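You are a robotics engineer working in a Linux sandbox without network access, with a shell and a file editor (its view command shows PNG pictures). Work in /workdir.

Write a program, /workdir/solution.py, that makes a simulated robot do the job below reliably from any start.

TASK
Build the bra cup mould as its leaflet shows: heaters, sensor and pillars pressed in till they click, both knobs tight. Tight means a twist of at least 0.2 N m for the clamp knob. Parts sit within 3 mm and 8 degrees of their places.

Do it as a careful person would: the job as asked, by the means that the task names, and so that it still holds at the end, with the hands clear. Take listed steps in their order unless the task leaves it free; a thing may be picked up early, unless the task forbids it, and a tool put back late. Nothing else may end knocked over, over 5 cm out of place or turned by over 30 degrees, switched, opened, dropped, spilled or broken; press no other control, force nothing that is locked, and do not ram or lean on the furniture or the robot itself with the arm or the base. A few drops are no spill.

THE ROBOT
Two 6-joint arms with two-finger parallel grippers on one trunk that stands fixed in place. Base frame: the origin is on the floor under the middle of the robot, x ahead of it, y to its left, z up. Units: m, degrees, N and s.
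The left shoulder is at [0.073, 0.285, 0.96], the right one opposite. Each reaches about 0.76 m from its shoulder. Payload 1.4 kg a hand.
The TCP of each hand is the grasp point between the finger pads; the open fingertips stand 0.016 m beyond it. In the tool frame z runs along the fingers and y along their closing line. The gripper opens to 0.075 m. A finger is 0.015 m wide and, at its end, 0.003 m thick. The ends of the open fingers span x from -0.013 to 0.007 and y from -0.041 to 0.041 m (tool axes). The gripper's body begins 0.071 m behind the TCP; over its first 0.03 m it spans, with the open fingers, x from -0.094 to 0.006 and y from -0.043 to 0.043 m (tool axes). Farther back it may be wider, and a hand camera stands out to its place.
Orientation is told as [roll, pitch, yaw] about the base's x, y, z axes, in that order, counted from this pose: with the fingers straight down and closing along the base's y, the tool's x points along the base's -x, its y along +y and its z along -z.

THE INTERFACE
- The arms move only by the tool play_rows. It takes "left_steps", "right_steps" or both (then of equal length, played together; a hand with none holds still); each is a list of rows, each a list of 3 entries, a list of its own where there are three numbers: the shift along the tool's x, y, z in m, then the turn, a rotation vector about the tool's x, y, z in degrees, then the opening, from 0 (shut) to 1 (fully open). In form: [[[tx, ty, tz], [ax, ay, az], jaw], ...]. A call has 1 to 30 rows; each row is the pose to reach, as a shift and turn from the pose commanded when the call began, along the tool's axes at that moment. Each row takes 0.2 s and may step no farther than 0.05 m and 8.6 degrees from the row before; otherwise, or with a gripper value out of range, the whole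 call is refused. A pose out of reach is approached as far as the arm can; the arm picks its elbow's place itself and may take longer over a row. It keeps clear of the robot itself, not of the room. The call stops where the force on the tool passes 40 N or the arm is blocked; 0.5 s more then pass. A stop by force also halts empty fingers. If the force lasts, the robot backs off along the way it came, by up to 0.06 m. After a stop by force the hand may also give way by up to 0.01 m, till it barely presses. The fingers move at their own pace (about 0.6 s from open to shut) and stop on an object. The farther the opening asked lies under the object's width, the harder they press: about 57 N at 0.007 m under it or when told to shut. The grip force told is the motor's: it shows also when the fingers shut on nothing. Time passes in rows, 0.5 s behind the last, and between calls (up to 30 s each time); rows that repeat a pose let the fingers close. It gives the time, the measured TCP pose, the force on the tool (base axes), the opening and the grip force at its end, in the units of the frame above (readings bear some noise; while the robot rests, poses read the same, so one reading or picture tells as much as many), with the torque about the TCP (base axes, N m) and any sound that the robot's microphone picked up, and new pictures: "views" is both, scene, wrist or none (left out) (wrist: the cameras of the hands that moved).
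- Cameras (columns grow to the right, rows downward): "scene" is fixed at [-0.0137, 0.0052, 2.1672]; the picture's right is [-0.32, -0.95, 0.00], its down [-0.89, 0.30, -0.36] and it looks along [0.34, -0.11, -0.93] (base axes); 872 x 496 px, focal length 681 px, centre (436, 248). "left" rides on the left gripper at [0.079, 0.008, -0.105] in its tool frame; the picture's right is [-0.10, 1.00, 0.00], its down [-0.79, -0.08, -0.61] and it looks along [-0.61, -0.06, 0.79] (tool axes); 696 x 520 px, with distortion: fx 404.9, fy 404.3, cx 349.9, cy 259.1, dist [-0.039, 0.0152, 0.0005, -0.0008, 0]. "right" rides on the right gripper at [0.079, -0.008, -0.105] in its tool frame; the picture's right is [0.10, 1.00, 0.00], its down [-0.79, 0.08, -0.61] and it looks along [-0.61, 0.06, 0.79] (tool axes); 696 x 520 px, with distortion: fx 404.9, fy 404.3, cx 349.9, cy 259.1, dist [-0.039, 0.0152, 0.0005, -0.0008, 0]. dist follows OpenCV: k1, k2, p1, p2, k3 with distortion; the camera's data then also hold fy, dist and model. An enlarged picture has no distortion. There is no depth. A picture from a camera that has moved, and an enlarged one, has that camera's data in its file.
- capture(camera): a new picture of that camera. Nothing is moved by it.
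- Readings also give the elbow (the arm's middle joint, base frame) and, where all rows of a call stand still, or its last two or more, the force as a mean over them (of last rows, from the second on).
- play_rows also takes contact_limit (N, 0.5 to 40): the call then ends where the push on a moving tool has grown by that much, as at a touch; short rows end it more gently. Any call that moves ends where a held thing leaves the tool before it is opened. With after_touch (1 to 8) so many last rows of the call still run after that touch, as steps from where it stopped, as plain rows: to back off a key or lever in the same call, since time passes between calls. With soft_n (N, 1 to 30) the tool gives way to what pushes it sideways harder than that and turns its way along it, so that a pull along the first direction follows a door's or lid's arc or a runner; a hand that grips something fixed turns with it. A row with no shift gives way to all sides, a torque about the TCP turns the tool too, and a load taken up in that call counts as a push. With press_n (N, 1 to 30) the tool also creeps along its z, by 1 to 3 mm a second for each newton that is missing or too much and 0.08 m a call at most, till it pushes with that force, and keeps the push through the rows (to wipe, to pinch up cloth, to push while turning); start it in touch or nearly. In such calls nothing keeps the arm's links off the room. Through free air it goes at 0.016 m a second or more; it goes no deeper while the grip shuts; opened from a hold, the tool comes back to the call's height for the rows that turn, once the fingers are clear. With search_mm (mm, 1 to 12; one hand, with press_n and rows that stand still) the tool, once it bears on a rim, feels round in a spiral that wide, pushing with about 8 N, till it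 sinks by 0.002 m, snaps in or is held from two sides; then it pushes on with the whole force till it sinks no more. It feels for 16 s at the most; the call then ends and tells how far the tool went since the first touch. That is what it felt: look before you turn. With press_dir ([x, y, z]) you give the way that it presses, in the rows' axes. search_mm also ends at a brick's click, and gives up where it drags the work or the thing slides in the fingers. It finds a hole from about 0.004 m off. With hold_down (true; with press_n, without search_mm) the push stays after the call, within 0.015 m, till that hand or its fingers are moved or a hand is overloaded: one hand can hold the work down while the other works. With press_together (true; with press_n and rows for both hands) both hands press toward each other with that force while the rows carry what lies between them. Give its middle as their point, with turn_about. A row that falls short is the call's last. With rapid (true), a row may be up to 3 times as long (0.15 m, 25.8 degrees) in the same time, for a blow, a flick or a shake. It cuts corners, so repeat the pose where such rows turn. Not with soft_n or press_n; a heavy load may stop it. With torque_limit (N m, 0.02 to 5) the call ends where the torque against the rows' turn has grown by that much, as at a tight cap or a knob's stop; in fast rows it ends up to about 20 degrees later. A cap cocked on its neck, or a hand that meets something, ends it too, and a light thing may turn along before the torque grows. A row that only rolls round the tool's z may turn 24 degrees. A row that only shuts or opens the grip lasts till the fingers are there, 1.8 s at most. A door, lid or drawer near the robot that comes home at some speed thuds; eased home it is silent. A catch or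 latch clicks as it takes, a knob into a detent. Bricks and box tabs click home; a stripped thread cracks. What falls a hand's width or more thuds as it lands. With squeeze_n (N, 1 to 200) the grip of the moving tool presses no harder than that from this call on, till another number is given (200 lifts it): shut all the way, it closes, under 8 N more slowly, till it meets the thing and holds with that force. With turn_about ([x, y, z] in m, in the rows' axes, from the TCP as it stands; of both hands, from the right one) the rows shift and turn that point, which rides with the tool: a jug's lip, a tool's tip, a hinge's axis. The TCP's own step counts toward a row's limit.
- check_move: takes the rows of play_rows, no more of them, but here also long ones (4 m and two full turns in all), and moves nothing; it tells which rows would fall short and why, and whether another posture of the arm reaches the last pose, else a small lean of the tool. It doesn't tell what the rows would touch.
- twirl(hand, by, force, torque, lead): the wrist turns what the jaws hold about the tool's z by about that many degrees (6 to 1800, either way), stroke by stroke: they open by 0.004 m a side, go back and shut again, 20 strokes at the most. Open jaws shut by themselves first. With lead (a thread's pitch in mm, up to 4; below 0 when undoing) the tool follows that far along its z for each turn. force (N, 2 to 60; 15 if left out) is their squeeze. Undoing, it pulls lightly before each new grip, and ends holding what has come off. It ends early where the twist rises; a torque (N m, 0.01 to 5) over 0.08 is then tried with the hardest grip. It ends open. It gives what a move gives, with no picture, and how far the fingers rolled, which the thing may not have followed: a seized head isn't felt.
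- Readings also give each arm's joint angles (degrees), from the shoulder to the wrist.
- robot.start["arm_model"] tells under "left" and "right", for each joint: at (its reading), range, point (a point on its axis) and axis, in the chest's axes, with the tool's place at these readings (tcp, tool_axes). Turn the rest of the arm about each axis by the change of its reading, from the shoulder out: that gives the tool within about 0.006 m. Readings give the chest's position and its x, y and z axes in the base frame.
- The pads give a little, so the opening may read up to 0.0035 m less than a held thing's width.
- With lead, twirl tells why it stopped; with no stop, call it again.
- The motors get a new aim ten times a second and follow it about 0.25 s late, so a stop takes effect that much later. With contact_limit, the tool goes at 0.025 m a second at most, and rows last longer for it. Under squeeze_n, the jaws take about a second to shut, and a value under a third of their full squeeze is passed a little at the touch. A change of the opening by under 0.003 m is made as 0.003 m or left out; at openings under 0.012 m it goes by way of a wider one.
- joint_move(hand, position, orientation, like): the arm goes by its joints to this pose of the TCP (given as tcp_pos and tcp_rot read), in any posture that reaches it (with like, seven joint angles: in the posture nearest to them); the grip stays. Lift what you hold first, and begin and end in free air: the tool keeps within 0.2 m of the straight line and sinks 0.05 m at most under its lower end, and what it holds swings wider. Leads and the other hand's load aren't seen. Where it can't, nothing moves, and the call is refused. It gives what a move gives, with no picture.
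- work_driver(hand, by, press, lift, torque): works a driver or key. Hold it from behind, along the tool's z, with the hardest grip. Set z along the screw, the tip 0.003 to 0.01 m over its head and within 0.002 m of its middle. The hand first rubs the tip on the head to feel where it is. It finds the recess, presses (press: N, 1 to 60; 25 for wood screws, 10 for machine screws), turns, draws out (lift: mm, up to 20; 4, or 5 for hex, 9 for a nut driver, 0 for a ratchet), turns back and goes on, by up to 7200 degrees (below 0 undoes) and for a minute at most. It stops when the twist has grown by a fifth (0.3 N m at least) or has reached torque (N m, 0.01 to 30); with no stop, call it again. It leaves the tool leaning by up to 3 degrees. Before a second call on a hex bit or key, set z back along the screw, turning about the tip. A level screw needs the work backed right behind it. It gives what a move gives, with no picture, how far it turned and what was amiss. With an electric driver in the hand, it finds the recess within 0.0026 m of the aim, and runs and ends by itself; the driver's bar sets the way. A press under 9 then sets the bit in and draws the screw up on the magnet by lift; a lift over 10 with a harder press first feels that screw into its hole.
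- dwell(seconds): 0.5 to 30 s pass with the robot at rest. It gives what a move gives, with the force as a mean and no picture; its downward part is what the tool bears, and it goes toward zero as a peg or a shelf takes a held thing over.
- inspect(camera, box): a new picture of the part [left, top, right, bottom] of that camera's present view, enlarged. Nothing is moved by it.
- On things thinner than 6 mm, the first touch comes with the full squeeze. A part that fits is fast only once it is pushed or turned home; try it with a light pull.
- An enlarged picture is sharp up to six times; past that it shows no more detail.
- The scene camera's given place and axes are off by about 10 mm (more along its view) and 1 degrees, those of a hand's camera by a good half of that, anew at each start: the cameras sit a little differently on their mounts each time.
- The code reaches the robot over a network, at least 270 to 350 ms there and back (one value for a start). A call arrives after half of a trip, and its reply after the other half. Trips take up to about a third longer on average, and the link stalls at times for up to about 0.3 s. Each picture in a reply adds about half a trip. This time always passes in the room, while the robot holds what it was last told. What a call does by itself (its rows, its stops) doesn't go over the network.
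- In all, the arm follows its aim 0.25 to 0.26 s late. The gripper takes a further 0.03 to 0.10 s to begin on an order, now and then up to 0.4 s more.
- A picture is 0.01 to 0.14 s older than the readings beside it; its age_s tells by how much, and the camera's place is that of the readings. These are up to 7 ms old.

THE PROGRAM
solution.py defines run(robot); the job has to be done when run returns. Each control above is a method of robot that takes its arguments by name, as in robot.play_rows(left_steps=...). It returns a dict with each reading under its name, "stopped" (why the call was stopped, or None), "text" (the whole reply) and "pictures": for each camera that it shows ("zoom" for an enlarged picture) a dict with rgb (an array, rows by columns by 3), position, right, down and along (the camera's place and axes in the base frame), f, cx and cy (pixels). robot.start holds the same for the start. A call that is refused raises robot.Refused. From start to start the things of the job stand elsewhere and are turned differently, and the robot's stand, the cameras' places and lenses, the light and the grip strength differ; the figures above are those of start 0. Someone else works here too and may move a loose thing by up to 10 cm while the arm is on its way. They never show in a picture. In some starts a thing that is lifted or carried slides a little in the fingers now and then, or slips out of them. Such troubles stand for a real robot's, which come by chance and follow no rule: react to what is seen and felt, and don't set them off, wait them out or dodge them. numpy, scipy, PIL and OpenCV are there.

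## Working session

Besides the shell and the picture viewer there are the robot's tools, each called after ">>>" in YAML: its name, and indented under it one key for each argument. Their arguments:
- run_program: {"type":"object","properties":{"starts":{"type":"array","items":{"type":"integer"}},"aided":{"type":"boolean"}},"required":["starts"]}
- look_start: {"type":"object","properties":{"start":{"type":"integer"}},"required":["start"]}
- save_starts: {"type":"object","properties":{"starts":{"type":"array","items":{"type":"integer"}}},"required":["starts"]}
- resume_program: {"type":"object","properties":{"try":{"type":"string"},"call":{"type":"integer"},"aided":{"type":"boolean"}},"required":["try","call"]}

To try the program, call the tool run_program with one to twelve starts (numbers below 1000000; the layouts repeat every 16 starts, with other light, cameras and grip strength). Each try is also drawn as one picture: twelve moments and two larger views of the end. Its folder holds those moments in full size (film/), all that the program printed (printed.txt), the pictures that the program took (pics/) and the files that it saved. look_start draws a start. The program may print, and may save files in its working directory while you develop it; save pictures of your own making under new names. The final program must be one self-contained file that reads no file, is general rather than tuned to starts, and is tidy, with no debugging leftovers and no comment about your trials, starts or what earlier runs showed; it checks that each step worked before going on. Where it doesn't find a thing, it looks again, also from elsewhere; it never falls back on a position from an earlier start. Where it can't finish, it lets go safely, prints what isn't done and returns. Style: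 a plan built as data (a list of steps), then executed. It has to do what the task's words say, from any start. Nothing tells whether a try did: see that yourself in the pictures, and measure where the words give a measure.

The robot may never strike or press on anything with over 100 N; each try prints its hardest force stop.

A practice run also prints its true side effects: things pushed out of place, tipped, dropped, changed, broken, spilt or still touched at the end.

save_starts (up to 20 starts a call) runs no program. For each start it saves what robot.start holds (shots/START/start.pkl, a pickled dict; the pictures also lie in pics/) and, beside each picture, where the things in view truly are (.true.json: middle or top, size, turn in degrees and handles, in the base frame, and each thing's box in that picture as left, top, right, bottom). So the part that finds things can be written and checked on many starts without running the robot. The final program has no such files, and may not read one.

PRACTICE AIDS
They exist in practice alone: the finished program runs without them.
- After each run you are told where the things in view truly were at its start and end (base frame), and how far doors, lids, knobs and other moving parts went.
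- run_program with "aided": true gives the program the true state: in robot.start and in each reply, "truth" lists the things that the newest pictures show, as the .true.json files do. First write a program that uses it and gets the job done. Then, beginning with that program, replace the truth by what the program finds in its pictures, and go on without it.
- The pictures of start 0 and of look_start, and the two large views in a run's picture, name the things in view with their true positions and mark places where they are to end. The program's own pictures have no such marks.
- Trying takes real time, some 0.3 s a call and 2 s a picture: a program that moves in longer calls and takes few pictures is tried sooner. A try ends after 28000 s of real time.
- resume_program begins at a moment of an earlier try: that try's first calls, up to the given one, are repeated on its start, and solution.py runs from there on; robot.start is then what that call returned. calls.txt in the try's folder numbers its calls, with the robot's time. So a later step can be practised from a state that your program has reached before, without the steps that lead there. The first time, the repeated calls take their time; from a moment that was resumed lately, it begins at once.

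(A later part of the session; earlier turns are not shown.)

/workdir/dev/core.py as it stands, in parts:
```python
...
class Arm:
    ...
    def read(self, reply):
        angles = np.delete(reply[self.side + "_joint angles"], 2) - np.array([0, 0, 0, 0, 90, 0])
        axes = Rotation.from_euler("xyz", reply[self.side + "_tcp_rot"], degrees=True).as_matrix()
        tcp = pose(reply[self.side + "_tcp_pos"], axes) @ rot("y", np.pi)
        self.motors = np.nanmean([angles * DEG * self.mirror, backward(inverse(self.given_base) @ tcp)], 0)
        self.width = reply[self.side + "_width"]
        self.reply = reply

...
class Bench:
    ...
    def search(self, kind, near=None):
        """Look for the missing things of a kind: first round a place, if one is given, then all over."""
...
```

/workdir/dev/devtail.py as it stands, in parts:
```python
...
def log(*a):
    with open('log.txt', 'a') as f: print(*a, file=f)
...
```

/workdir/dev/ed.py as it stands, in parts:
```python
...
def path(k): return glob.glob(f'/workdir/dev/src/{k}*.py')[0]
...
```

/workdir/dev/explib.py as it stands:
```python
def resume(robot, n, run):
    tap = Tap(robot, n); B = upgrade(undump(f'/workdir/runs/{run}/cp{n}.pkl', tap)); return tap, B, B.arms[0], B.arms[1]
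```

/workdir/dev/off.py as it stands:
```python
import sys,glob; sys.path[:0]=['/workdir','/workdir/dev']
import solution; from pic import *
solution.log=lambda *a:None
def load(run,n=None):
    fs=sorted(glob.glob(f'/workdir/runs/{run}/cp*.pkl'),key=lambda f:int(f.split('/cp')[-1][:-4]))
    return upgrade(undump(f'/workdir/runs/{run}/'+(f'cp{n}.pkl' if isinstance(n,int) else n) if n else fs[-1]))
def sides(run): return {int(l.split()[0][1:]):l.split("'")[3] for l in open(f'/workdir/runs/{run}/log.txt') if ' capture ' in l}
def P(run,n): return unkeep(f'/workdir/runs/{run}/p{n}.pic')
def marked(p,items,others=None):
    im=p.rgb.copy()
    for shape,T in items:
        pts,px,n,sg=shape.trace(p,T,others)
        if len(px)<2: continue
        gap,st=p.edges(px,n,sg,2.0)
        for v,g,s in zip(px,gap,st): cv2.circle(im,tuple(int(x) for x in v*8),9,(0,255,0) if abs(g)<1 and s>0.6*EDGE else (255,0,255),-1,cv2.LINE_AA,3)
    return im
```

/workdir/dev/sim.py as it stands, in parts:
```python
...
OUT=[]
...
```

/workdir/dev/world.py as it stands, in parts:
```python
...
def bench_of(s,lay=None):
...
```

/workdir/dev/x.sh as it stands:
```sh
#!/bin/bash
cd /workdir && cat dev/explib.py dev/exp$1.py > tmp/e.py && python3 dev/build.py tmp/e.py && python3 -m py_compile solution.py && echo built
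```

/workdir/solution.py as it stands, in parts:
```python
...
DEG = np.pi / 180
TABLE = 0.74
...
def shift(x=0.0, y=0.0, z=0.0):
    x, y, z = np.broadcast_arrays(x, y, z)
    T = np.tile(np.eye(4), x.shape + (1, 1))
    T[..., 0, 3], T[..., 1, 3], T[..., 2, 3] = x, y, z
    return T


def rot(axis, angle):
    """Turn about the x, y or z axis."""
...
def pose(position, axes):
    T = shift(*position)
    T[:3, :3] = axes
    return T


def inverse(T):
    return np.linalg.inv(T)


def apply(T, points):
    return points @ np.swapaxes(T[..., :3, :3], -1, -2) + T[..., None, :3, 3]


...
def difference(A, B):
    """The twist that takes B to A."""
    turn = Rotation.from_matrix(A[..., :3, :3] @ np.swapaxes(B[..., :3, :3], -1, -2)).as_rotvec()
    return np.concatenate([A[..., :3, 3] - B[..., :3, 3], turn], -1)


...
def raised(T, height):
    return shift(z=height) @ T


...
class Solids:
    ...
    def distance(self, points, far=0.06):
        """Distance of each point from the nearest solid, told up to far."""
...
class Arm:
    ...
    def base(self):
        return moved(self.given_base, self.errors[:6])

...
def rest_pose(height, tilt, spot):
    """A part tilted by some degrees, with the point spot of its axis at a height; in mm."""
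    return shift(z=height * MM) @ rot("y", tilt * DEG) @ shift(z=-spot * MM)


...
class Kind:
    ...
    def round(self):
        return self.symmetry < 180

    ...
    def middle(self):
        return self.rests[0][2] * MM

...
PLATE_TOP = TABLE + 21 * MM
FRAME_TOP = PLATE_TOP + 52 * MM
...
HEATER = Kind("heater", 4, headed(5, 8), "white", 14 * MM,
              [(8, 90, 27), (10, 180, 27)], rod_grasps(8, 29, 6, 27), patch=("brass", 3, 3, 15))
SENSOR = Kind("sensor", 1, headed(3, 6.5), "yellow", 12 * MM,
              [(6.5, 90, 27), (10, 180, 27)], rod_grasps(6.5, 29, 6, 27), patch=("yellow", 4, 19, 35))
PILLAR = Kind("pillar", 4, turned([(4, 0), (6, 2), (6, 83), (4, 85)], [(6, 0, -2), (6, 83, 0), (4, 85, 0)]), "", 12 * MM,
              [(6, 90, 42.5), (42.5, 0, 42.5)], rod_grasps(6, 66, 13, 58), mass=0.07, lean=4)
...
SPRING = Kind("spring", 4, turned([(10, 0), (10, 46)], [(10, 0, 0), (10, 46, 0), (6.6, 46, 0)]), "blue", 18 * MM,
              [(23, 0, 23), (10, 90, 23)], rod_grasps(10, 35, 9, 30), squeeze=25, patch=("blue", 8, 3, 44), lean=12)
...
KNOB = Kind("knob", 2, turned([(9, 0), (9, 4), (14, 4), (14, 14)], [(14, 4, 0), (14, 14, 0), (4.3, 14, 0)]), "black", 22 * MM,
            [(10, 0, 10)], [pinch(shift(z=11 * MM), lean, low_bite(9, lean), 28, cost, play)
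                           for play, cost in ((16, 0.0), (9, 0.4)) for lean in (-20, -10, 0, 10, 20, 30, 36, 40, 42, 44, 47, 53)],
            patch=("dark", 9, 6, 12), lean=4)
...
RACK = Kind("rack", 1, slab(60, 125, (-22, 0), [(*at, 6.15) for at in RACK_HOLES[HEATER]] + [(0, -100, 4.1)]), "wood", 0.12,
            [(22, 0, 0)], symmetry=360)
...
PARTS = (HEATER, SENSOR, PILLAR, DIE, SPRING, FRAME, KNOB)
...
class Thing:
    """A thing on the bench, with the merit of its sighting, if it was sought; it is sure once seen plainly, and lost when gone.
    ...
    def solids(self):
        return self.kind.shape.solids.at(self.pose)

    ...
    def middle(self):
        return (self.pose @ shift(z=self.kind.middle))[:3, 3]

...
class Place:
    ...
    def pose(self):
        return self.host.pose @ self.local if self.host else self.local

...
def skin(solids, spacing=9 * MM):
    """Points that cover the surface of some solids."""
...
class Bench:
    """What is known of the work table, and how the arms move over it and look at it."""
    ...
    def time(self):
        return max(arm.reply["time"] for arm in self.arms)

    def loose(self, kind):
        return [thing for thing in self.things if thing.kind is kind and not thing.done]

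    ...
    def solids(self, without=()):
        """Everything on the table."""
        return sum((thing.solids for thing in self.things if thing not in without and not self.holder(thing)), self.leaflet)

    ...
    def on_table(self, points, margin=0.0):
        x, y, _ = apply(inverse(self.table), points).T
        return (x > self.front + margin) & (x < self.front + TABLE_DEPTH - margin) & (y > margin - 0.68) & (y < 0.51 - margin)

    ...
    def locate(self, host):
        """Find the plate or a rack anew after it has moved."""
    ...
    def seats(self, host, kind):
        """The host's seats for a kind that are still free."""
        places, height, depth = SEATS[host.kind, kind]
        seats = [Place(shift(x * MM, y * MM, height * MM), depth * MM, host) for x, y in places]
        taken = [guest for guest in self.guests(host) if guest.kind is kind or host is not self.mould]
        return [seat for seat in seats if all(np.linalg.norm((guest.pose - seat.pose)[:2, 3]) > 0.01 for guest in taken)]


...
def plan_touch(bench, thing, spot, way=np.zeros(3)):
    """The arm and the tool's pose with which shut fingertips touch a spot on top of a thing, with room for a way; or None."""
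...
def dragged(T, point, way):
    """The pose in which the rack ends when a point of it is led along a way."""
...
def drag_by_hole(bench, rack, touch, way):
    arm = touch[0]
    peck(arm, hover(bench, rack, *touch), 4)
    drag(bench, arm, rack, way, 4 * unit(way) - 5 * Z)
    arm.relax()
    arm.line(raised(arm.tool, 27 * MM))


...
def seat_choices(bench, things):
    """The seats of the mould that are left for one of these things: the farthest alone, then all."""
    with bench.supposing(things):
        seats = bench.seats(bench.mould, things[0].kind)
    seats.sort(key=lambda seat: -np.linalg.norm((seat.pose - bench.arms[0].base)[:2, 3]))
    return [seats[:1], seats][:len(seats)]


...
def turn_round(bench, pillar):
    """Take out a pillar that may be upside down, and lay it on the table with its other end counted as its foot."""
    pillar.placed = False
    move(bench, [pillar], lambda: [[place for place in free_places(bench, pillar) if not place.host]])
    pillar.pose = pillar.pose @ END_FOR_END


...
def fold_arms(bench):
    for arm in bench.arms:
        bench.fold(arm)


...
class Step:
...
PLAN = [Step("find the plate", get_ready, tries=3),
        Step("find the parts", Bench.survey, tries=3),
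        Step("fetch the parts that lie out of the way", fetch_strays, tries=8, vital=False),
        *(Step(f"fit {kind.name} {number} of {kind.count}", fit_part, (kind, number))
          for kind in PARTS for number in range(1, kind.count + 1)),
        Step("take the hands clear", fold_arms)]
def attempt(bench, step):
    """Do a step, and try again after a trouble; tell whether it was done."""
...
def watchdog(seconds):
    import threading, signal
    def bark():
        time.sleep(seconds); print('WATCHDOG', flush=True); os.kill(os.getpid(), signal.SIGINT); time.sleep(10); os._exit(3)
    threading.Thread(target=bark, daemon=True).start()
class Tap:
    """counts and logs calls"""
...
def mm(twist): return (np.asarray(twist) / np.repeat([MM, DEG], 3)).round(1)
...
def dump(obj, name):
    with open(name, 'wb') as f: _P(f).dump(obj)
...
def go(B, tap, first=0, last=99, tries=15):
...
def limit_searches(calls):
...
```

```bash
cd /workdir; cat dev/world.py | head -40; cat > dev/exp23.py <<'EOF'
def run(robot):
    watchdog(2400)
    limit_searches(100)
    tap = Tap(robot); B = Bench(tap)
    start = int(os.getcwd().split('start')[-1])
    try:
        if not go(B, tap, 0, 3 if start == 48 else 2): return
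        def wrong(B):
            p = B.loose(PILLAR)[0]; turn_round(B, p); p.merit = 1.0
        if start != 48: attempt(B, Step('lay a pillar down end for end', wrong, tries=2))
        first = next(k for k, s in enumerate(PLAN) if 'pillar' in s.name)
        if not go(B, tap, first, first + 4, tries=5): return
        def rub(B, k):
            rack = B.loose(RACK)[0]; seats = B.seats(rack, HEATER) + B.seats(rack, PILLAR)
            way = np.array([[-0.03, 0, 0], [0.02, 0.02, 0], [0.01, -0.02, 0]][k])
            seats.sort(key=lambda s: np.linalg.norm(s.pose[:3, 3] - rack.pose[:3, 3]))
            for seat in seats[k:]:
                touch = plan_touch(B, rack, raised(seat.pose, seat.depth), way)
                if touch:
                    before = rack.pose; want = dragged(before, seat.pose[:3, 3], way)
                    drag_by_hole(B, rack, touch, way); B.locate(rack)
                    print('RUB', mm(difference(want, before))[[0, 1, 5]], mm(difference(rack.pose, before))[[0, 1, 5]], round(np.arccos(-touch[1][2, 2]) / DEG)); return
        for k in range(3): attempt(B, Step('rub', rub, (k,), tries=2))
        fold_arms(B)
    except GiveUp: print('gave up search'); dump(B, f'end{tap.n}.pkl')
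EOF
dev/x.sh 23; mkdir -p tmp/mc; cp solution.py tmp/mc/solution.py
cat > dev/mc.py <<'EOF'
"""planning dead ends after a drop: a part is put at a random place and its step is planned"""
import sys; sys.path[:0]=['/workdir/dev']
import sim; from sim import *
sim.ROUTES=False
def stage(s,kind,n):
    B=bench_of(s,None); B.name='mc'
    for k in PARTS:
        for i in range(k.count if k is not kind else n):
            t=B.loose(k)[0]; seat=seat_choices(B,[t])[0][0]; t.pose,t.host,t.done=seat.pose,B.mould,True
        if k is kind: return B
def one(seed):
    g=np.random.default_rng(seed); s=int(g.integers(16)); kind=[HEATER,SENSOR,PILLAR,SPRING,KNOB][g.choice(5,p=np.array([5,1.5,4,4,2.5])/17)]
    n=int(g.integers(kind.count)); B=stage(s,kind,n); t=B.loose(kind)[g.integers(len(B.loose(kind)))]
    seat=seat_choices(B,[t])[0][0]; others=B.solids([t])
    for _ in range(300):
        u=np.clip(g.uniform(-.4,1.3),0,1); p=t.middle*(1-u)+seat.pose[:3,3]*u+g.normal(size=3)*.03
        rest=kind.rests[0] if kind is not SPRING else kind.rests[int(g.random()<.8)]
        for level in (TABLE,PLATE_TOP,FRAME_TOP):
            T=shift(*p[:2],level)@rot('z',g.uniform(0,7))@rest_pose(*rest); c=Thing(kind,T,1.0,sure=True)
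            under=level==TABLE or others.distance(c.middle*[1,1,0]+level*Z)<.002
            if under and others.distance(skin(c.solids)).min()>-.0012 and B.on_table(c.middle[None],.01)[0]: break
        else: continue
        break
    t.pose,t.host,t.merit=T,None,1.0; OUT.clear(); t0=time.time()
    if kind is not PILLAR:
        for o in B.loose(kind):
            if o is not t: B.things.remove(o)
    ok=S.attempt(B,Step('x',fit_part,(kind,n+1),tries=3))
    r=min(np.linalg.norm(t.middle[:2]-a.base[:2,3]) for a in B.arms)
    print(seed,'ok' if ok else 'FAIL','layout',s,kind.name,n,'at',(apply(inverse(B.mould.pose),c.middle[None])[0]*1000).round(),f'r{r:.3f} {time.time()-t0:.0f}s',' '.join(OUT)[:150],flush=True)
    if not ok: dump(B,f'/workdir/tmp/mc/f{seed}.pkl')
if __name__=='__main__':
    for seed in (range(int(sys.argv[1]),int(sys.argv[2])) if sys.argv[1].isdigit() else map(int,sys.argv[2:])): one(seed)
EOF
timeout 100 python3 dev/mc.py 0 6; (nohup timeout 1500 nice -n 19 python3 dev/mc.py 6 400 > tmp/mc/out.txt 2>&1 &) ; sleep 20; cat tmp/mc/out.txt
```

```text
"""offline benches from true layouts"""
import sys; sys.path[:0]=['/workdir/dev']
from off import *
import copy
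LAY=undump('/workdir/tmp/layouts.pkl')
def bench_of(s,lay=None):
    L=lay or LAY[s%16]; B=load('046_start6')
    for a in B.arms:
        a.errors=a.errors*0; a.rest=watching_posture(a,L['plate'][:3,3]); a.motors=a.rest.copy(); a.command=a.rest.copy(); a.held=None; a.lost=False; a.width=a.opening=FULL_OPENING
    B.mould=Thing(PLATE,flat(L['plate'],PLATE_TOP),sure=True,done=True); B.things=[B.mould]; B.table=B.mould.pose
    B.leaflet=LEAFLET.solids.at(L['leaflet']); B.front=(inverse(flat(B.table,TABLE))@L['leaflet'])[0,3]-LEAFLET_SETBACK
    for k,T in L['things']:
        t=Thing(k,T,2.0,sure=True); B.things.append(t)
        if k is RACK: B.things+=[Thing(PILLAR,p.pose,2.0,t,sure=True) for p in B.seats(t,PILLAR)]
    B.left_end=.5; B.rack_home=B.loose(RACK)[0].pose
    for t in B.loose(FRAME)+B.loose(DIE): B.left_end=max(B.left_end,apply(inverse(B.table),skin(t.solids))[:,1].max())
    spots=np.stack(grid(np.arange(0.1,1.1,0.015),np.arange(-1.0,0.7,0.015),[TABLE]),1)
    B.spots=spots[B.on_table(spots,-0.03)&(B.leaflet.distance(spots)>0.005)]
    B.bare=np.where(B.on_table(B.spots)&(B.solids().distance(B.spots+.012*Z)>.004),1.,-1.)
    B.chance=np.random.default_rng(s)
    return B
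if __name__=='__main__':
    from top import top
    sheet([(s,top(bench_of(int(s)),k=330)[:,30:-20]) for s in sys.argv[1:]],4)
3000 lines
built
0 ok layout 13 heater 2 at [  60. -459.  -13.] r0.420 2s her>t her>P(6)
1 ok layout 7 knob 1 at [ 70. -80.  62.] r0.382 3s knr>P [20]
2 ok layout 13 sensor 0 at [-99.  49. -15.] r0.410 6s seR>t ser>P
3 ok layout 12 heater 0 at [ -19. -163.  -13.] r0.571 1s her>t(11) her>P(6)
4 ok layout 11 pillar 3 at [ -42. -171.  -15.] r0.417 1s pir>t(13) pir>P
5 ok layout 10 spring 3 at [ -83. -164.  -11.] r0.333 4s spR>t spr>P
6 ok layout 7 sensor 0 at [-25. -32.   6.] r0.409 2s ser>t ser>P
7 ok layout 15 knob 1 at [-93. -33. -11.] r0.426 4s knr>P(6) [20]
8 ok layout 11 knob 0 at [-15. -25.  62.] r0.569 2s knl>P [17]
9 ok layout 6 heater 3 at [-67. -31.   8.] r0.374 2s her>t her>P(6)
10 ok layout 12 heater 3 at [-58. -71.   8.] r0.396 2s her>t her>P(6)
```

>>> run_program:
  starts: [48,42,56]
  aided: true

```text
start 48: the program ran to its end; ended at 1004 s after 350 calls; force stops 0; side effects: none; picture: runs/052_start48/film.png
truly, at the start (base frame, m): die spring middle [0.323, -0.084, 0.763], turned 53.0 degrees; die spring middle [0.608, -0.129, 0.763], turned -62.0 degrees; die spring middle [0.396, -0.47, 0.763], turned -11.0 degrees; die spring middle [0.476, -0.676, 0.763], turned 38.0 degrees; cup die middle [0.377, 0.274, 0.769], turned -96.0 degrees; cup die middle [0.336, 0.057, 0.77], turned -179.0 degrees; clamp frame middle [0.55, 0.125, 0.766], turned -90.0 degrees; guide pillar middle [0.573, -0.387, 0.787], turned -100.0 degrees; guide pillar middle [0.565, -0.436, 0.787], turned -100.0 degrees; guide pillar middle [0.557, -0.486, 0.787], turned -100.0 degrees; guide pillar middle [0.548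, -0.535, 0.787], turned -100.0 degrees; heater cartridge middle [0.3, -0.511, 0.748], turned -29.0 degrees; heater cartridge middle [0.377, -0.376, 0.748], turned 174.0 degrees; heater cartridge middle [0.748, -0.465, 0.748], turned -130.0 degrees; heater cartridge middle [0.678, -0.613, 0.748], turned 131.0 degrees; heat sensor middle [0.703, -0.492, 0.746], turned 175.0 degrees
truly, at the end (base frame, m): die spring middle [0.323, -0.084, 0.763], turned 53.0 degrees; die spring middle [0.608, -0.129, 0.763], turned -62.0 degrees; die spring middle [0.388, -0.468, 0.763], turned -10.0 degrees; die spring middle [0.476, -0.676, 0.763], turned 38.0 degrees; cup die middle [0.377, 0.274, 0.769], turned -96.0 degrees; cup die middle [0.336, 0.057, 0.77], turned -179.0 degrees; clamp frame middle [0.55, 0.125, 0.766], turned -90.0 degrees; guide pillar middle [0.552, -0.063, 0.788], turned 61.0 degrees; guide pillar middle [0.428, -0.307, 0.788], turned -75.0 degrees; guide pillar middle [0.552, -0.307, 0.788], turned -88.0 degrees; guide pillar middle [0.428, -0.063, 0.788], turned -47.0 degrees; heater cartridge middle [0.3, -0.511, 0.748], turned -29.0 degrees; heater cartridge middle [0.377, -0.376, 0.748], turned 174.0 degrees; heater cartridge middle [0.765, -0.461, 0.748], turned -114.0 degrees; heater cartridge middle [0.502, -0.668, 0.748], turned -35.0 degrees; heat sensor middle [0.703, -0.492, 0.746], turned 175.0 degrees
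fetch the parts that lie out of the way: the right arm was stopped: stopped in row 9 (right hand): the held thing left the tool; the commanded pose is now the measured one
fetch the parts that lie out of the way: the fingers missed the heater
fetch the parts that lie out of the way: no grasp takes a heater to its place
fetch the parts that lie out of the way: no grasp takes a heater to its place
fetch the parts that lie out of the way: no grasp takes a heater to its place
fetch the parts that lie out of the way: no grasp takes a heater to its place
fetch the parts that lie out of the way: no grasp takes a heater to its place
fetch the parts that lie out of the way: no grasp takes a heater to its place
END 208 cpu 188 MB 342
fit pillar 1 of 4: the rack is not where it was
END 319 cpu 208 MB 342
RUB [-29.3   1.9   3.3] [ -24.4    1.5 -178.5] 0
RUB [17.8 15.2 -8.6] [11.3  7.8 -0.7] 10
RUB [  5.2 -11.7  -9. ] [ 15.9 -25.3  -2.6] 0

start 42: the program ran to its end; ended at 1341 s after 459 calls; force stops 0; side effects: none; picture: runs/052_start42/film.png
truly, at the start (base frame, m): die spring middle [0.641, -0.46, 0.763], turned 113.0 degrees; die spring middle [0.272, -0.397, 0.763], turned 110.0 degrees; die spring middle [0.279, -0.195, 0.763], turned 133.0 degrees; die spring middle [0.316, -0.355, 0.763], turned 108.0 degrees; cup die middle [0.323, 0.36, 0.77], turned 60.0 degrees; cup die middle [0.266, -0.027, 0.768], turned -106.0 degrees; clamp frame middle [0.486, 0.26, 0.766], turned -86.0 degrees; guide pillar middle [0.499, -0.272, 0.787], turned -83.0 degrees; guide pillar middle [0.505, -0.322, 0.787], turned -83.0 degrees; guide pillar middle [0.511, -0.372, 0.787], turned -83.0 degrees; guide pillar middle [0.516, -0.421, 0.787], turned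 -83.0 degrees; heater cartridge middle [0.404, -0.386, 0.748], turned -175.0 degrees; heater cartridge middle [0.364, -0.285, 0.748], turned -48.0 degrees; heater cartridge middle [0.249, -0.13, 0.748], turned -156.0 degrees; heater cartridge middle [0.606, -0.381, 0.748], turned 12.0 degrees; heat sensor middle [0.584, -0.552, 0.746], turned 101.0 degrees
truly, at the end (base frame, m): die spring middle [0.641, -0.46, 0.763], turned 113.0 degrees; die spring middle [0.272, -0.397, 0.763], turned 110.0 degrees; die spring middle [0.279, -0.195, 0.763], turned 133.0 degrees; die spring middle [0.316, -0.355, 0.763], turned 108.0 degrees; cup die middle [0.323, 0.36, 0.77], turned 60.0 degrees; cup die middle [0.266, -0.027, 0.768], turned -106.0 degrees; clamp frame middle [0.486, 0.26, 0.766], turned -86.0 degrees; guide pillar middle [0.378, -0.207, 0.788], turned 129.0 degrees; guide pillar middle [0.502, 0.037, 0.788], turned 1.0 degrees; guide pillar middle [0.502, -0.207, 0.788], turned -62.0 degrees; guide pillar middle [0.378, 0.037, 0.788], turned 16.0 degrees; heater cartridge middle [0.309, -0.401, 0.748], turned -171.0 degrees; heater cartridge middle [0.353, -0.288, 0.748], turned -24.0 degrees; heater cartridge middle [0.249, -0.13, 0.748], turned -156.0 degrees; heater cartridge middle [0.606, -0.381, 0.748], turned 12.0 degrees; heat sensor middle [0.584, -0.552, 0.746], turned 101.0 degrees
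END 109 cpu 91 MB 256
fit pillar 1 of 4: the pillar is not home
fit pillar 1 of 4: the pillar is not where it was
END 430 cpu 259 MB 343
RUB [-29.9  -0.6  -1. ] [-37.8  -1.6  -0.5] 10
RUB [20.5 16.7  5.5] [ 8.5 11.   1.4] 0
RUB [ 12.  -18.1   2.6] [ 14.5 -26.    0.7] 10

start 56: the program ran to its end; ended at 1050 s after 391 calls; force stops 0; side effects: none; picture: runs/052_start56/film.png
truly, at the start (base frame, m): die spring middle [0.658, -0.437, 0.763], turned -73.0 degrees; die spring middle [0.329, 0.086, 0.763], turned 64.0 degrees; die spring middle [0.345, -0.052, 0.763], turned -165.0 degrees; die spring middle [0.378, -0.414, 0.763], turned 5.0 degrees; cup die middle [0.295, 0.561, 0.77], turned -159.0 degrees; cup die middle [0.334, 0.222, 0.77], turned 6.0 degrees; clamp frame middle [0.533, 0.364, 0.766], turned -90.0 degrees; guide pillar middle [0.58, -0.135, 0.787], turned -90.0 degrees; guide pillar middle [0.58, -0.185, 0.787], turned -90.0 degrees; guide pillar middle [0.58, -0.235, 0.787], turned -90.0 degrees; guide pillar middle [0.58, -0.285, 0.787], turned -90.0 degrees; heater cartridge middle [0.697, -0.195, 0.748], turned -139.0 degrees; heater cartridge middle [0.62, -0.139, 0.748], turned -8.0 degrees; heater cartridge middle [0.365, -0.352, 0.748], turned 175.0 degrees; heater cartridge middle [0.43, -0.124, 0.748], turned -159.0 degrees; heat sensor middle [0.417, -0.182, 0.746], turned -110.0 degrees
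truly, at the end (base frame, m): die spring middle [0.658, -0.437, 0.763], turned -73.0 degrees; die spring middle [0.329, 0.086, 0.763], turned 64.0 degrees; die spring middle [0.345, -0.052, 0.763], turned -165.0 degrees; die spring middle [0.378, -0.414, 0.763], turned 5.0 degrees; cup die middle [0.295, 0.561, 0.77], turned -159.0 degrees; cup die middle [0.334, 0.222, 0.77], turned 6.0 degrees; clamp frame middle [0.541, 0.359, 0.766], turned -91.0 degrees; guide pillar middle [0.552, 0.187, 0.788], turned -136.0 degrees; guide pillar middle [0.428, -0.057, 0.788], turned 153.0 degrees; guide pillar middle [0.552, -0.057, 0.788], turned -73.0 degrees; guide pillar middle [0.428, 0.187, 0.788], turned -74.0 degrees; heater cartridge middle [0.697, -0.195, 0.748], turned -139.0 degrees; heater cartridge middle [0.62, -0.139, 0.748], turned -8.0 degrees; heater cartridge middle [0.365, -0.352, 0.748], turned 175.0 degrees; heater cartridge middle [0.43, -0.124, 0.748], turned -159.0 degrees; heat sensor middle [0.417, -0.182, 0.746], turned -110.0 degrees
END 147 cpu 105 MB 264
fit pillar 1 of 4: the pillar is not home
END 361 cpu 130 MB 307
RUB [-30.   -0.   -0.1] [-40.2  -0.6  -0.2] 10
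RUB [20.2 16.2  6.2] [30.4 24.   4.5] 20
RUB [ 11.8 -18.5   2.2] [ 14.5 -25.6   0.3] 10
```

```bash
cd /workdir; awk '/STEP fetch/,/no grasp takes/' runs/052_start48/log.txt | grep -v "^host\|^plan" | cut -c1-200 | head -90; grep -c . tmp/mc/out.txt; grep FAIL tmp/mc/out.txt | cut -c1-170
```

```text
STEP fetch the parts that lie out of the way 130 cpu 96 wall 623 MB 245 260
stray heater [ 682. -595.  748.]
room heater {'pillar3': -12, 'rack14': -9}
drag [-45.   0.   0.] gap -2.9 swept 0
   #131 t495.9 play_rows r n23 p[0.4528, -0.5483, 0.8961] F[-3.4, 1.2, -0.3] w0.0751 g0.0 
   #132 t499.1 play_rows r n12 p[0.5364, -0.5046, 0.8712] F[-1.0, 0.4, 0.8] w0.0751 g0.0 
   #133 capture {'camera': 'right'}
recheck pillar 0.52 0.49 99 nan [ 0.1 -0.4 -0.2 -0.1  0.  -0. ]
   #134 t503.4 play_rows r n12 p[0.5178, -0.5396, 0.8595] F[2.3, -1.8, 0.2] w0.0284 g0.1 
   #135 capture {'camera': 'right'}
recheck pillar 0.64 0.66 101 nan [ 0.8  0.5 -0.3  0.4  0.2 -0. ]
   #136 t505.4 play_rows r n2 p[0.5384, -0.5351, 0.8332] F[-3.4, 0.0, 0.1] w0.0284 g0.1 
   #137 t507.0 play_rows r n4 p[0.5497, -0.5333, 0.8139] F[-3.5, 0.9, 0.1] w0.0284 g0.0 
seize pillar right miss [ 0.2  0.8 -0.7 -0.   0.2  0. ] tilt 29
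   #138 t508.2 play_rows r n1 p[0.5513, -0.5337, 0.8148] F[-1.6, 0.2, -0.6] w0.0107 g57.0 
   #139 t511.3 play_rows r n11 p[0.4983, -0.5359, 0.8147] F[4.0, -1.2, 1.0] w0.0107 g57.1 
dragged [-50.   1.   0.]
   #140 t512.3 play_rows r n1 p[0.499, -0.5352, 0.8143] F[-1.6, 0.8, 0.6] w0.0107 g57.2 
   #141 t515.2 play_rows r n9 p[0.4716, -0.5382, 0.8612] F[2.1, -0.1, 0.4] w0.0278 g0.0 
   #142 t517.8 play_rows r n8 p[0.4101, -0.4954, 0.9354] F[-0.2, 0.4, -1.0] w0.0751 g0.0 
   #143 capture {'camera': 'right'}
locate rack 0.58 498 [-6.1 -2.1 -0.6  0.2 -0.6  6.1]
   #144 t529.3 play_rows r n26 p[0.6277, -0.5749, 0.8419] F[-4.8, 3.4, 0.9] w0.0751 g0.0 
   #145 capture {'camera': 'right'}
recheck heater 0.63 0.64 94 0.96 [-1.2  1.4 -0.4  0.  -0.  -3.8]
   #146 t534.3 play_rows r n16 p[0.6428, -0.5599, 0.7983] F[-4.8, 1.5, 0.3] w0.0481 g0.1 
   #147 capture {'camera': 'right'}
recheck heater 0.74 0.68 103 1.0 [ 1.8 -2.3 -1.4 -0.6  0.7  2.8]
   #148 t536.8 play_rows r n3 p[0.6541, -0.5875, 0.7797] F[-3.8, 0.8, 0.5] w0.0481 g0.0 
   #149 t538.7 play_rows r n5 p[0.6657, -0.603, 0.7655] F[-5.8, 2.6, 1.0] w0.0481 g0.1 
seize heater right miss [ 0.1  0.6 -0.3  0.1 -0.1  0.2] tilt 52
   #150 t541.6 play_rows r n1 p[0.6673, -0.6048, 0.7669] F[-0.4, 0.2, 2.5] w0.0223 g14.7 
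   #151 t543.2 play_rows r n4 p[0.6624, -0.6003, 0.7752] F[-0.5, -0.1, -0.7] w0.0223 g15.0 
   #152 t544.7 play_rows r n3 p[0.6711, -0.6025, 0.795] F[-2.8, 0.5, 0.5] w0.0223 g14.2 
   #153 t548.5 play_rows r n17 p[0.5505, -0.7118, 0.8336] F[0.4, 0.0, -0.6] w0.0 g15.5 stopped in row 9 (right hand): the held thing left the tool; the commanded pose is now the measured one
TROUBLE 153 fetch the parts that lie out of the way : the right arm was stopped: stopped in row 9 (right hand): the held thing left the tool; the commanded pose is now the measured one @ fetch_strays>
   #154 t549.5 play_rows r n1 p[0.5486, -0.7106, 0.8284] F[2.4, -1.4, 0.0] w0.0 g16.3 
   #155 t551.0 play_rows r n1 p[0.5487, -0.7105, 0.8283] F[0.7, -1.3, -0.1] w0.0481 g0.2 
SEARCH heater 155
   #156 t552.3 joint_move r n0 p[0.5493, -0.7101, 0.8276] F[4.1, -2.6, 0.1] w0.0481 g0.0 
   #157 t556.1 play_rows r n15 p[0.4642, -0.6148, 0.965] F[0.5, -0.1, -0.5] w0.0751 g0.1 
   #158 capture {'camera': 'right'}
   #159 t559.9 play_rows r n8 p[0.4709, -0.6685, 0.8426] F[-2.9, 3.2, -0.4] w0.0751 g0.0 
   #160 capture {'camera': 'right'}
recheck heater 0.8 0.81 101 1.0 [-2.1  2.5  0.7 -0.3  0.2  6.8]
sift heater 1.27 True [ 498. -666.  748.]
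SEARCHED heater 5 missing 0
stray heater [ 737. -447.  748.]
room heater {'pillar1': 6}
room heater {}
   #161 t573.1 play_rows r n24 p[0.6009, -0.4818, 0.9139] F[3.8, -1.6, -0.3] w0.0751 g0.0 
   #162 t575.7 play_rows r n9 p[0.6306, -0.4123, 0.9137] F[-2.9, -0.3, -0.9] w0.0751 g0.0 
   #163 capture {'camera': 'right'}
recheck heater 0.71 0.71 64 1.0 [ 0.2 -0.5 -0.3  0.   0.   1.6]
   #164 t586.7 play_rows r n18 p[0.6916, -0.4602, 0.8007] F[-4.6, 0.3, 1.9] w0.047 g0.1 
   #165 capture {'camera': 'right'}
recheck heater 0.54 0.64 103 1.0 [ 2.4  4.1 -0.2  0.   0.   1.7]
   #166 t589.2 play_rows r n3 p[0.7142, -0.4592, 0.7785] F[-6.8, 2.0, 1.2] w0.047 g0.0 
   #167 t590.2 play_rows r n1 p[0.7137, -0.4605, 0.7773] F[1.5, -0.3, -0.4] w0.047 g0.0 
   #168 t592.4 play_rows r n5 p[0.7312, -0.4555, 0.7621] F[-6.6, 2.3, 1.4] w0.047 g0.2 
   #169 t593.4 play_rows r n1 p[0.7316, -0.4557, 0.7634] F[-4.1, 0.7, 1.2] w0.047 g0.0 
seize heater right miss [-0.8 -1.9 -2.4 -0.   0.1  0.2] tilt 52
   #170 t597.1 play_rows r n1 p[0.7311, -0.4556, 0.7613] F[-2.4, 0.3, 0.4] w0.0 g7.6 
TROUBLE 170 fetch the parts that lie out of the way : the fingers missed the heater @ fetch_strays>move_aside>move>carry>seize
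   #171 t598.1 play_rows r n1 p[0.7307, -0.4566, 0.7621] F[-5.6, 1.0, 0.7] w0.0 g7.3 
   #172 t599.4 play_rows r n1 p[0.7312, -0.4566, 0.7628] F[-1.4, 0.0, 0.2] w0.0464 g0.0 
   #173 t601.3 play_rows r n5 p[0.6862, -0.4645, 0.7921] F[3.1, -0.9, 0.1] w0.0464 g0.0 
SEARCH heater 173
   #174 t603.5 play_rows r n5 p[0.6837, -0.4617, 0.8347] F[1.3, -0.8, -1.3] w0.0464 g0.0 
   #175 t607.9 play_rows r n17 p[0.6019, -0.4625, 0.9864] F[3.9, -0.3, 0.1] w0.0745 g0.1 
   #176 capture {'camera': 'right'}
   #177 t611.8 play_rows r n8 p[0.6701, -0.4726, 0.8882] F[-3.0, 1.4, 0.6] w0.0745 g0.3 
   #178 capture {'camera': 'right'}
recheck heater 0.73 0.69 74 1.0 [ 0.5  3.3 -0.5  0.   0.   2.6]
sift heater 1.65 True [ 753. -445.  748.]
SEARCHED heater 5 missing 0
stray heater [ 753. -445.  748.]
TROUBLE 178 fetch the parts that lie out of the way : no grasp takes a heater to its place @ fetch_strays>move_aside>move>make_room
152
11 FAIL layout 2 pillar 0 at [ 104. -337.    6.] r0.654 14s !![x: no grasp takes a pillar to its place] !![x: no grasp takes a pillar to its place] !![x: no grasp takes a
13 FAIL layout 14 knob 1 at [-61.  41.  10.] r0.549 106s !![x: no grasp takes a knob to its place] !![x: no grasp takes a knob to its place] !![x: no grasp takes a knob t
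28 FAIL layout 10 knob 1 at [-39. -21.  10.] r0.393 174s !![x: no grasp takes a knob to its place] !![x: no grasp takes a knob to its place] !![x: no grasp takes a knob t
29 FAIL layout 14 pillar 0 at [  92. -196.    6.] r0.625 14s !![x: no grasp takes a pillar to its place] !![x: no grasp takes a pillar to its place] !![x: no grasp takes 
34 FAIL layout 1 knob 0 at [  29. -128.   10.] r0.548 155s !![x: no grasp takes a knob to its place] !![x: no grasp takes a knob to its place] !![x: no grasp takes a knob
38 FAIL layout 3 heater 1 at [ 282. -326.  -13.] r0.722 18s !![x: no grasp takes a heater to its place] !![x: no grasp takes a heater to its place] !![x: no grasp takes a
48 FAIL layout 2 pillar 1 at [  78. -207.    6.] r0.606 13s !![x: no grasp takes a pillar to its place] !![x: no grasp takes a pillar to its place] !![x: no grasp takes a
54 FAIL layout 4 pillar 0 at [ 53. -14.   6.] r0.631 18s !![x: no grasp takes a pillar to its place] !![x: no grasp takes a pillar to its place] !![x: no grasp takes a pi
63 FAIL layout 7 knob 1 at [107. -71. -11.] r0.507 136s !![x: no grasp takes a knob to its place] !![x: no grasp takes a knob to its place] !![x: no grasp takes a knob to
67 FAIL layout 12 heater 1 at [ 264. -258.  -13.] r0.694 25s !![x: no grasp takes a heater to its place] !![x: no grasp takes a heater to its place] !![x: no grasp takes 
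84 FAIL layout 10 knob 1 at [-78.  10.  10.] r0.377 154s !![x: no grasp takes a knob to its place] !![x: no grasp takes a knob to its place] !![x: no grasp takes a knob t
116 FAIL layout 3 knob 0 at [59. 39. 10.] r0.554 126s !![x: no grasp takes a knob to its place] !![x: no grasp takes a knob to its place] !![x: no grasp takes a knob to i
123 FAIL layout 0 heater 2 at [ 221. -406.  -13.] r0.713 20s DRAG[-45.   0.] !![x: no grasp takes a heater to its place] pir>t(11) !![x: no grasp takes a heater to its pl
143 FAIL layout 14 knob 0 at [ -39. -113.   10.] r0.514 142s !![x: no grasp takes a knob to its place] !![x: no grasp takes a knob to its place] !![x: no grasp takes a kn
```

```bash
cd /workdir; cat > tmp/ms.py <<'EOF'
import re,glob,numpy as np
for f in sorted(glob.glob('runs/04[789]*/log.txt')+glob.glob('runs/05*/log.txt')):
    L=open(f).read().split('\n')
    for i,l in enumerate(L):
        if l.startswith('seize') and l.split()[1] in ('heater','sensor','spring','knob','pillar'):
            g=next((x for x in L[i+1:i+3] if x.startswith('   #')),'')
            m=re.search(r'#(\d+).* ([lr]) n\d+ p\[(.*?)\].* w([\d.]+) g([\d.]+)',g)
            if not m: continue
            pre=re.search(r' w([\d.]+)',L[i-1]); 
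            p=np.array(eval(m[3])); r=np.hypot(p[0]-.06,p[1]-(.3 if m[2]=='l' else -.3))
            if float(m[5])<18 and l.split()[1]!='spring' or l.split()[1]=='spring' and float(m[5])<18:
                out='ok'
                for x in L[i+1:i+40]:
                    if x.startswith('put'): break
                    if x.startswith('TROUBLE'): out=x.split(':')[1][:40]+('LEFT' if 'left the tool' in x else ''); break
                print(f[5:-8],m[1],l.split()[1],f'r{r:.3f}',l[l.index('tilt'):],'open',pre and round(float(pre[1])*1000),'w',round(float(m[4])*1000,1),l[l.index('['):l.index(']')].split()[:4],out)
EOF
python3 tmp/ms.py | sed "s/\[\['\['/[/; s/[][']//g" | cut -c1-150
```

```text
047_start1 256 heater r0.562 tilt 22 open 52 w 36.5 , 0.1, -1.5, -0.9 ok
047_start10 120 heater r0.353 tilt 23 open 52 w 36.1 , 0.5, -1.2, -0.4 ok
047_start10 268 heater r0.552 tilt 31 open 54 w 35.7 , 2.2, -2.7, -1.2 ok
047_start13 367 sensor r0.616 tilt 29 open 52 w 52.3 -2.5, 2.7, -9.4, -0.3  the hand does not get to the sensor @ f
047_start13 385 sensor r0.626 tilt 29 open 46 w 46.1 -12.1, 4.7, -13.9, -1.2  the hand does not get to the sensor @ f
047_start13 398 sensor r0.626 tilt 29 open 48 w 21.8 -1.2, -0.8, -0.7, -0.1 ok
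047_start3 138 heater r0.691 tilt 47 open 26 w 14.9 , 1.5, 1.2, 2.7 ok
047_start3 281 heater r0.611 tilt 32 open 53 w 37.2 , 0.3, 0.8, 1.6 ok
047_start3 677 spring r0.464 tilt 5 open 63 w 47.1 , 1.6, 3.8, 1.2 ok
047_start5 665 spring r0.373 tilt 6 open 60 w 46.0 -0.6, 0.5, 0.7, 0. ok
047_start6 248 heater r0.185 tilt 15 open 46 w 36.2 , 0.2, 0.6, -0. ok
047_start6 287 heater r0.585 tilt 39 open 47 w 36.5 -1.4, -0.9, 0.3, -0.1 ok
047_start7 460 heater r0.509 tilt 24 open 51 w 36.2 , 2.8, 1., -0. ok
047_start7 504 sensor r0.559 tilt 23 open 31 w 12.1 , 0.6, -0.7, 0.9 ok
047_start8 128 heater r0.634 tilt 39 open 48 w 23.0 , 0.4, -2., 3.2  the right arm was stoppedLEFT
047_start8 262 heater r0.659 tilt 55 open 31 w 14.9 , 1., -1.9, -1.1 ok
048_start16 135 heater r0.688 tilt 50 open 49 w 15.8 -0.3, -2.4, -0.8, 0.3 ok
048_start16 154 heater r0.679 tilt 50 open 53 w 36.4 , 0., 3., -2.1 ok
048_start16 276 heater r0.588 tilt 25 open 52 w 36.4 -1.2, -0.3, 0.2, -0. ok
048_start16 336 sensor r0.660 tilt 43 open 47 w 36.4 -0.2, 0.2, -2.4, -0.1 ok
048_start17 253 heater r0.567 tilt 22 open 52 w 36.1 , 1.2, -0.2, 0.7 ok
048_start18 233 heater r0.387 tilt 14 open 51 w 36.2 -0.5, -0.4, 1.2, 0.3 ok
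048_start25 157 heater r0.662 tilt 51 open 52 w 36.4 -1.2, -0.1, -0.7, -0.3 ok
048_start25 330 heater r0.585 tilt 35 open 52 w 36.4 -0.4, -1., 0.9, 0.1 ok
048_start27 213 heater r0.465 tilt 7 open 47 w 36.0 , 0.6, -0.6, -0.9 ok
048_start27 256 heater r0.594 tilt 26 open 52 w 36.5 -0.4, 0., 0.5, -0. ok
048_start28 137 heater r0.677 tilt 54 open 27 w 15.2 -2.7, -1.3, -0.7, 0. ok
048_start31 146 sensor r0.484 tilt 5 open 52 w 20.8 , 1., -1.8, -4.7 ok
048_start31 332 heater r0.555 tilt 23 open 51 w 36.0 , 0.4, -0.8, 0.3 ok
048_start31 548 heater r0.578 tilt 21 open 46 w 36.0 -2.3, -0.1, 2.6, -0. ok
049_start19 128 heater r0.691 tilt 46 open 44 w 0.0 , 1.3, -0.9, 1.2  the fingers missed the heater @ fetch_s
049_start19 151 heater r0.681 tilt 55 open 27 w 14.8 , 0.7, -2.8, -1.3 ok
049_start19 281 heater r0.614 tilt 30 open 48 w 36.9 -1.4, 0.1, 1.8, 0.1 ok
049_start22 248 heater r0.186 tilt 24 open 52 w 36.2 , 0.7, -0.1, 0.4 ok
049_start22 307 heater r0.584 tilt 27 open 48 w 36.6 , 0.1, -0.3, 0.4 ok
049_start22 346 sensor r0.528 tilt 14 open 47 w 36.2 , 0.4, 0.5, 1.6 ok
049_start23 255 heater r0.518 tilt 25 open 46 w 36.0 , 0.1, 0.2, -0. ok
049_start23 294 sensor r0.562 tilt 22 open 29 w 12.0 , 0.3, -1.7, 0.2 ok
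049_start24 336 heater r0.571 tilt 24 open 50 w 36.0 -0.5, 0.8, 0.3, -0.2 ok
049_start25 164 heater r0.661 tilt 47 open 47 w 36.4 , 0.5, 0.5, -0.4 ok
049_start25 314 heater r0.584 tilt 30 open 51 w 36.0 , 0.9, 0.2, 1.3 ok
049_start25 607 spring r0.700 tilt 56 open 29 w 20.2 , 0.9, -0.2, -0.3 ok
049_start26 128 heater r0.351 tilt 33 open 52 w 36.3 , 1.9, 1.3, 1.4 ok
049_start26 280 heater r0.533 tilt 20 open 47 w 36.8 , 1.7, 0.8, 0.3 ok
049_start30 152 spring r0.699 tilt 57 open 29 w 19.5 , 2., -0.7, 1. ok
049_start31 120 sensor r0.474 tilt 1 open 49 w 48.8 , 3.5, 4.2, -4.  the hand does not get to the sensor @ f
049_start31 139 sensor r0.485 tilt 33 open 46 w 12.0 , 0.3, 3., 2.9 ok
049_start31 237 heater r0.576 tilt 33 open 52 w 36.0 -1.7, -0.3, 0.1, 0.3 ok
049_start31 276 heater r0.551 tilt 22 open 48 w 36.8 , 0.1, 0.5, 1.3 ok
049_start32 161 heater r0.692 tilt 51 open 42 w 22.3 -1.6, -2.5, -0.5, 0.1 ok
049_start32 179 heater r0.687 tilt 54 open 49 w 15.1 , 3.1, 0.3, 2. ok
049_start32 342 sensor r0.662 tilt 48 open 47 w 36.1 , 0.7, -0.7, -1.2 ok
049_start61 283 sensor r0.623 tilt 29 open 53 w 36.3 -2.6, 1.6, -2.4, 0. ok
050_start3 324 pillar r0.555 tilt 16 open 24 w 12.1 -2.1, -1.4, 2.9, 0.  the pillar has slipped out (injected) @
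050_start3 372 pillar r0.314 tilt 0 open 28 w 28.5 , -0.3, -1., -19.9  the hand does not get to the pillar @ f
050_start6 221 spring r0.456 tilt 1 open 34 w 20.5 , 0.2, 0.4, -0. ok
050_start7 271 spring r0.538 tilt 24 open 62 w 46.3 -0.5, -0.1, 0.1, 0.3 ok
051_start33 312 heater r0.565 tilt 25 open 47 w 36.3 -0.6, 0.5, -0.8, -0.1 ok
051_start39 310 heater r0.516 tilt 16 open 53 w 36.8 -1.6, 1.7, -1.2, -0.2 ok
051_start39 358 sensor r0.571 tilt 30 open 51 w 36.0 -1.5, 0.2, -0.9, -0.1 ok
051_start41 155 heater r0.660 tilt 45 open 49 w 37.0 , 0.2, -1.2, -0.5 ok
051_start41 312 heater r0.585 tilt 27 open 48 w 36.7 , 0.6, 0.4, 0.7 ok
051_start41 661 spring r0.700 tilt 55 open 34 w 20.6 -0.3, 0.4, -1.3, 0.1  the right arm was stoppedLEFT
051_start42 119 heater r0.351 tilt 25 open 52 w 36.5 , 1.8, 2.6, 0.9 ok
051_start43 228 heater r0.465 tilt 16 open 53 w 36.6 , 2.5, -1.3, -1.7 ok
051_start43 270 heater r0.594 tilt 29 open 47 w 36.6 -0.1, -0.4, -0.5, 0.1 ok
051_start44 138 heater r0.674 tilt 53 open 33 w 15.2 -1.5, -0.1, -0., 0.4  the heater has slipped out (injected) @
051_start44 288 heater r0.666 tilt 49 open 34 w 15.0 , 0.7, -0.2, -0.1 ok
051_start46 651 spring r0.700 tilt 56 open 34 w 19.6 -3.7, -0.6, 1.1, 0.1 ok
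051_start47 139 sensor r0.482 tilt 1 open 47 w 20.4 -1.5, -0.8, -3.9, 0.2 ok
051_start47 245 heater r0.572 tilt 19 open 52 w 36.1 -0.7, -0.4, 0.4, 0.1 ok
051_start47 291 heater r0.550 tilt 21 open 47 w 36.8 , 0.8, -1.7, 3.1 ok
051_start48 166 heater r0.684 tilt 54 open 42 w 0.6 -0.6, -1., 0.1, 0.2  the fingers missed the heater @ fetch_s
051_start48 198 heater r0.689 tilt 50 open 44 w 15.4 , 1.5, 0.5, 0.5 ok
051_start56 154 heater r0.579 tilt 23 open 53 w 36.7 , 0.7, -0.6, 1. ok
051_start56 383 heater r0.640 tilt 48 open 49 w 37.0 , 1.5, -0.3, -0.9 ok
052_start48 150 heater r0.679 tilt 52 open 48 w 22.3 , 0.1, 0.6, -0.3  the right arm was stoppedLEFT
052_start48 170 heater r0.689 tilt 52 open 47 w 0.0 -0.8, -1.9, -2.4, -0.  the fingers missed the heater @ fetch_s
```

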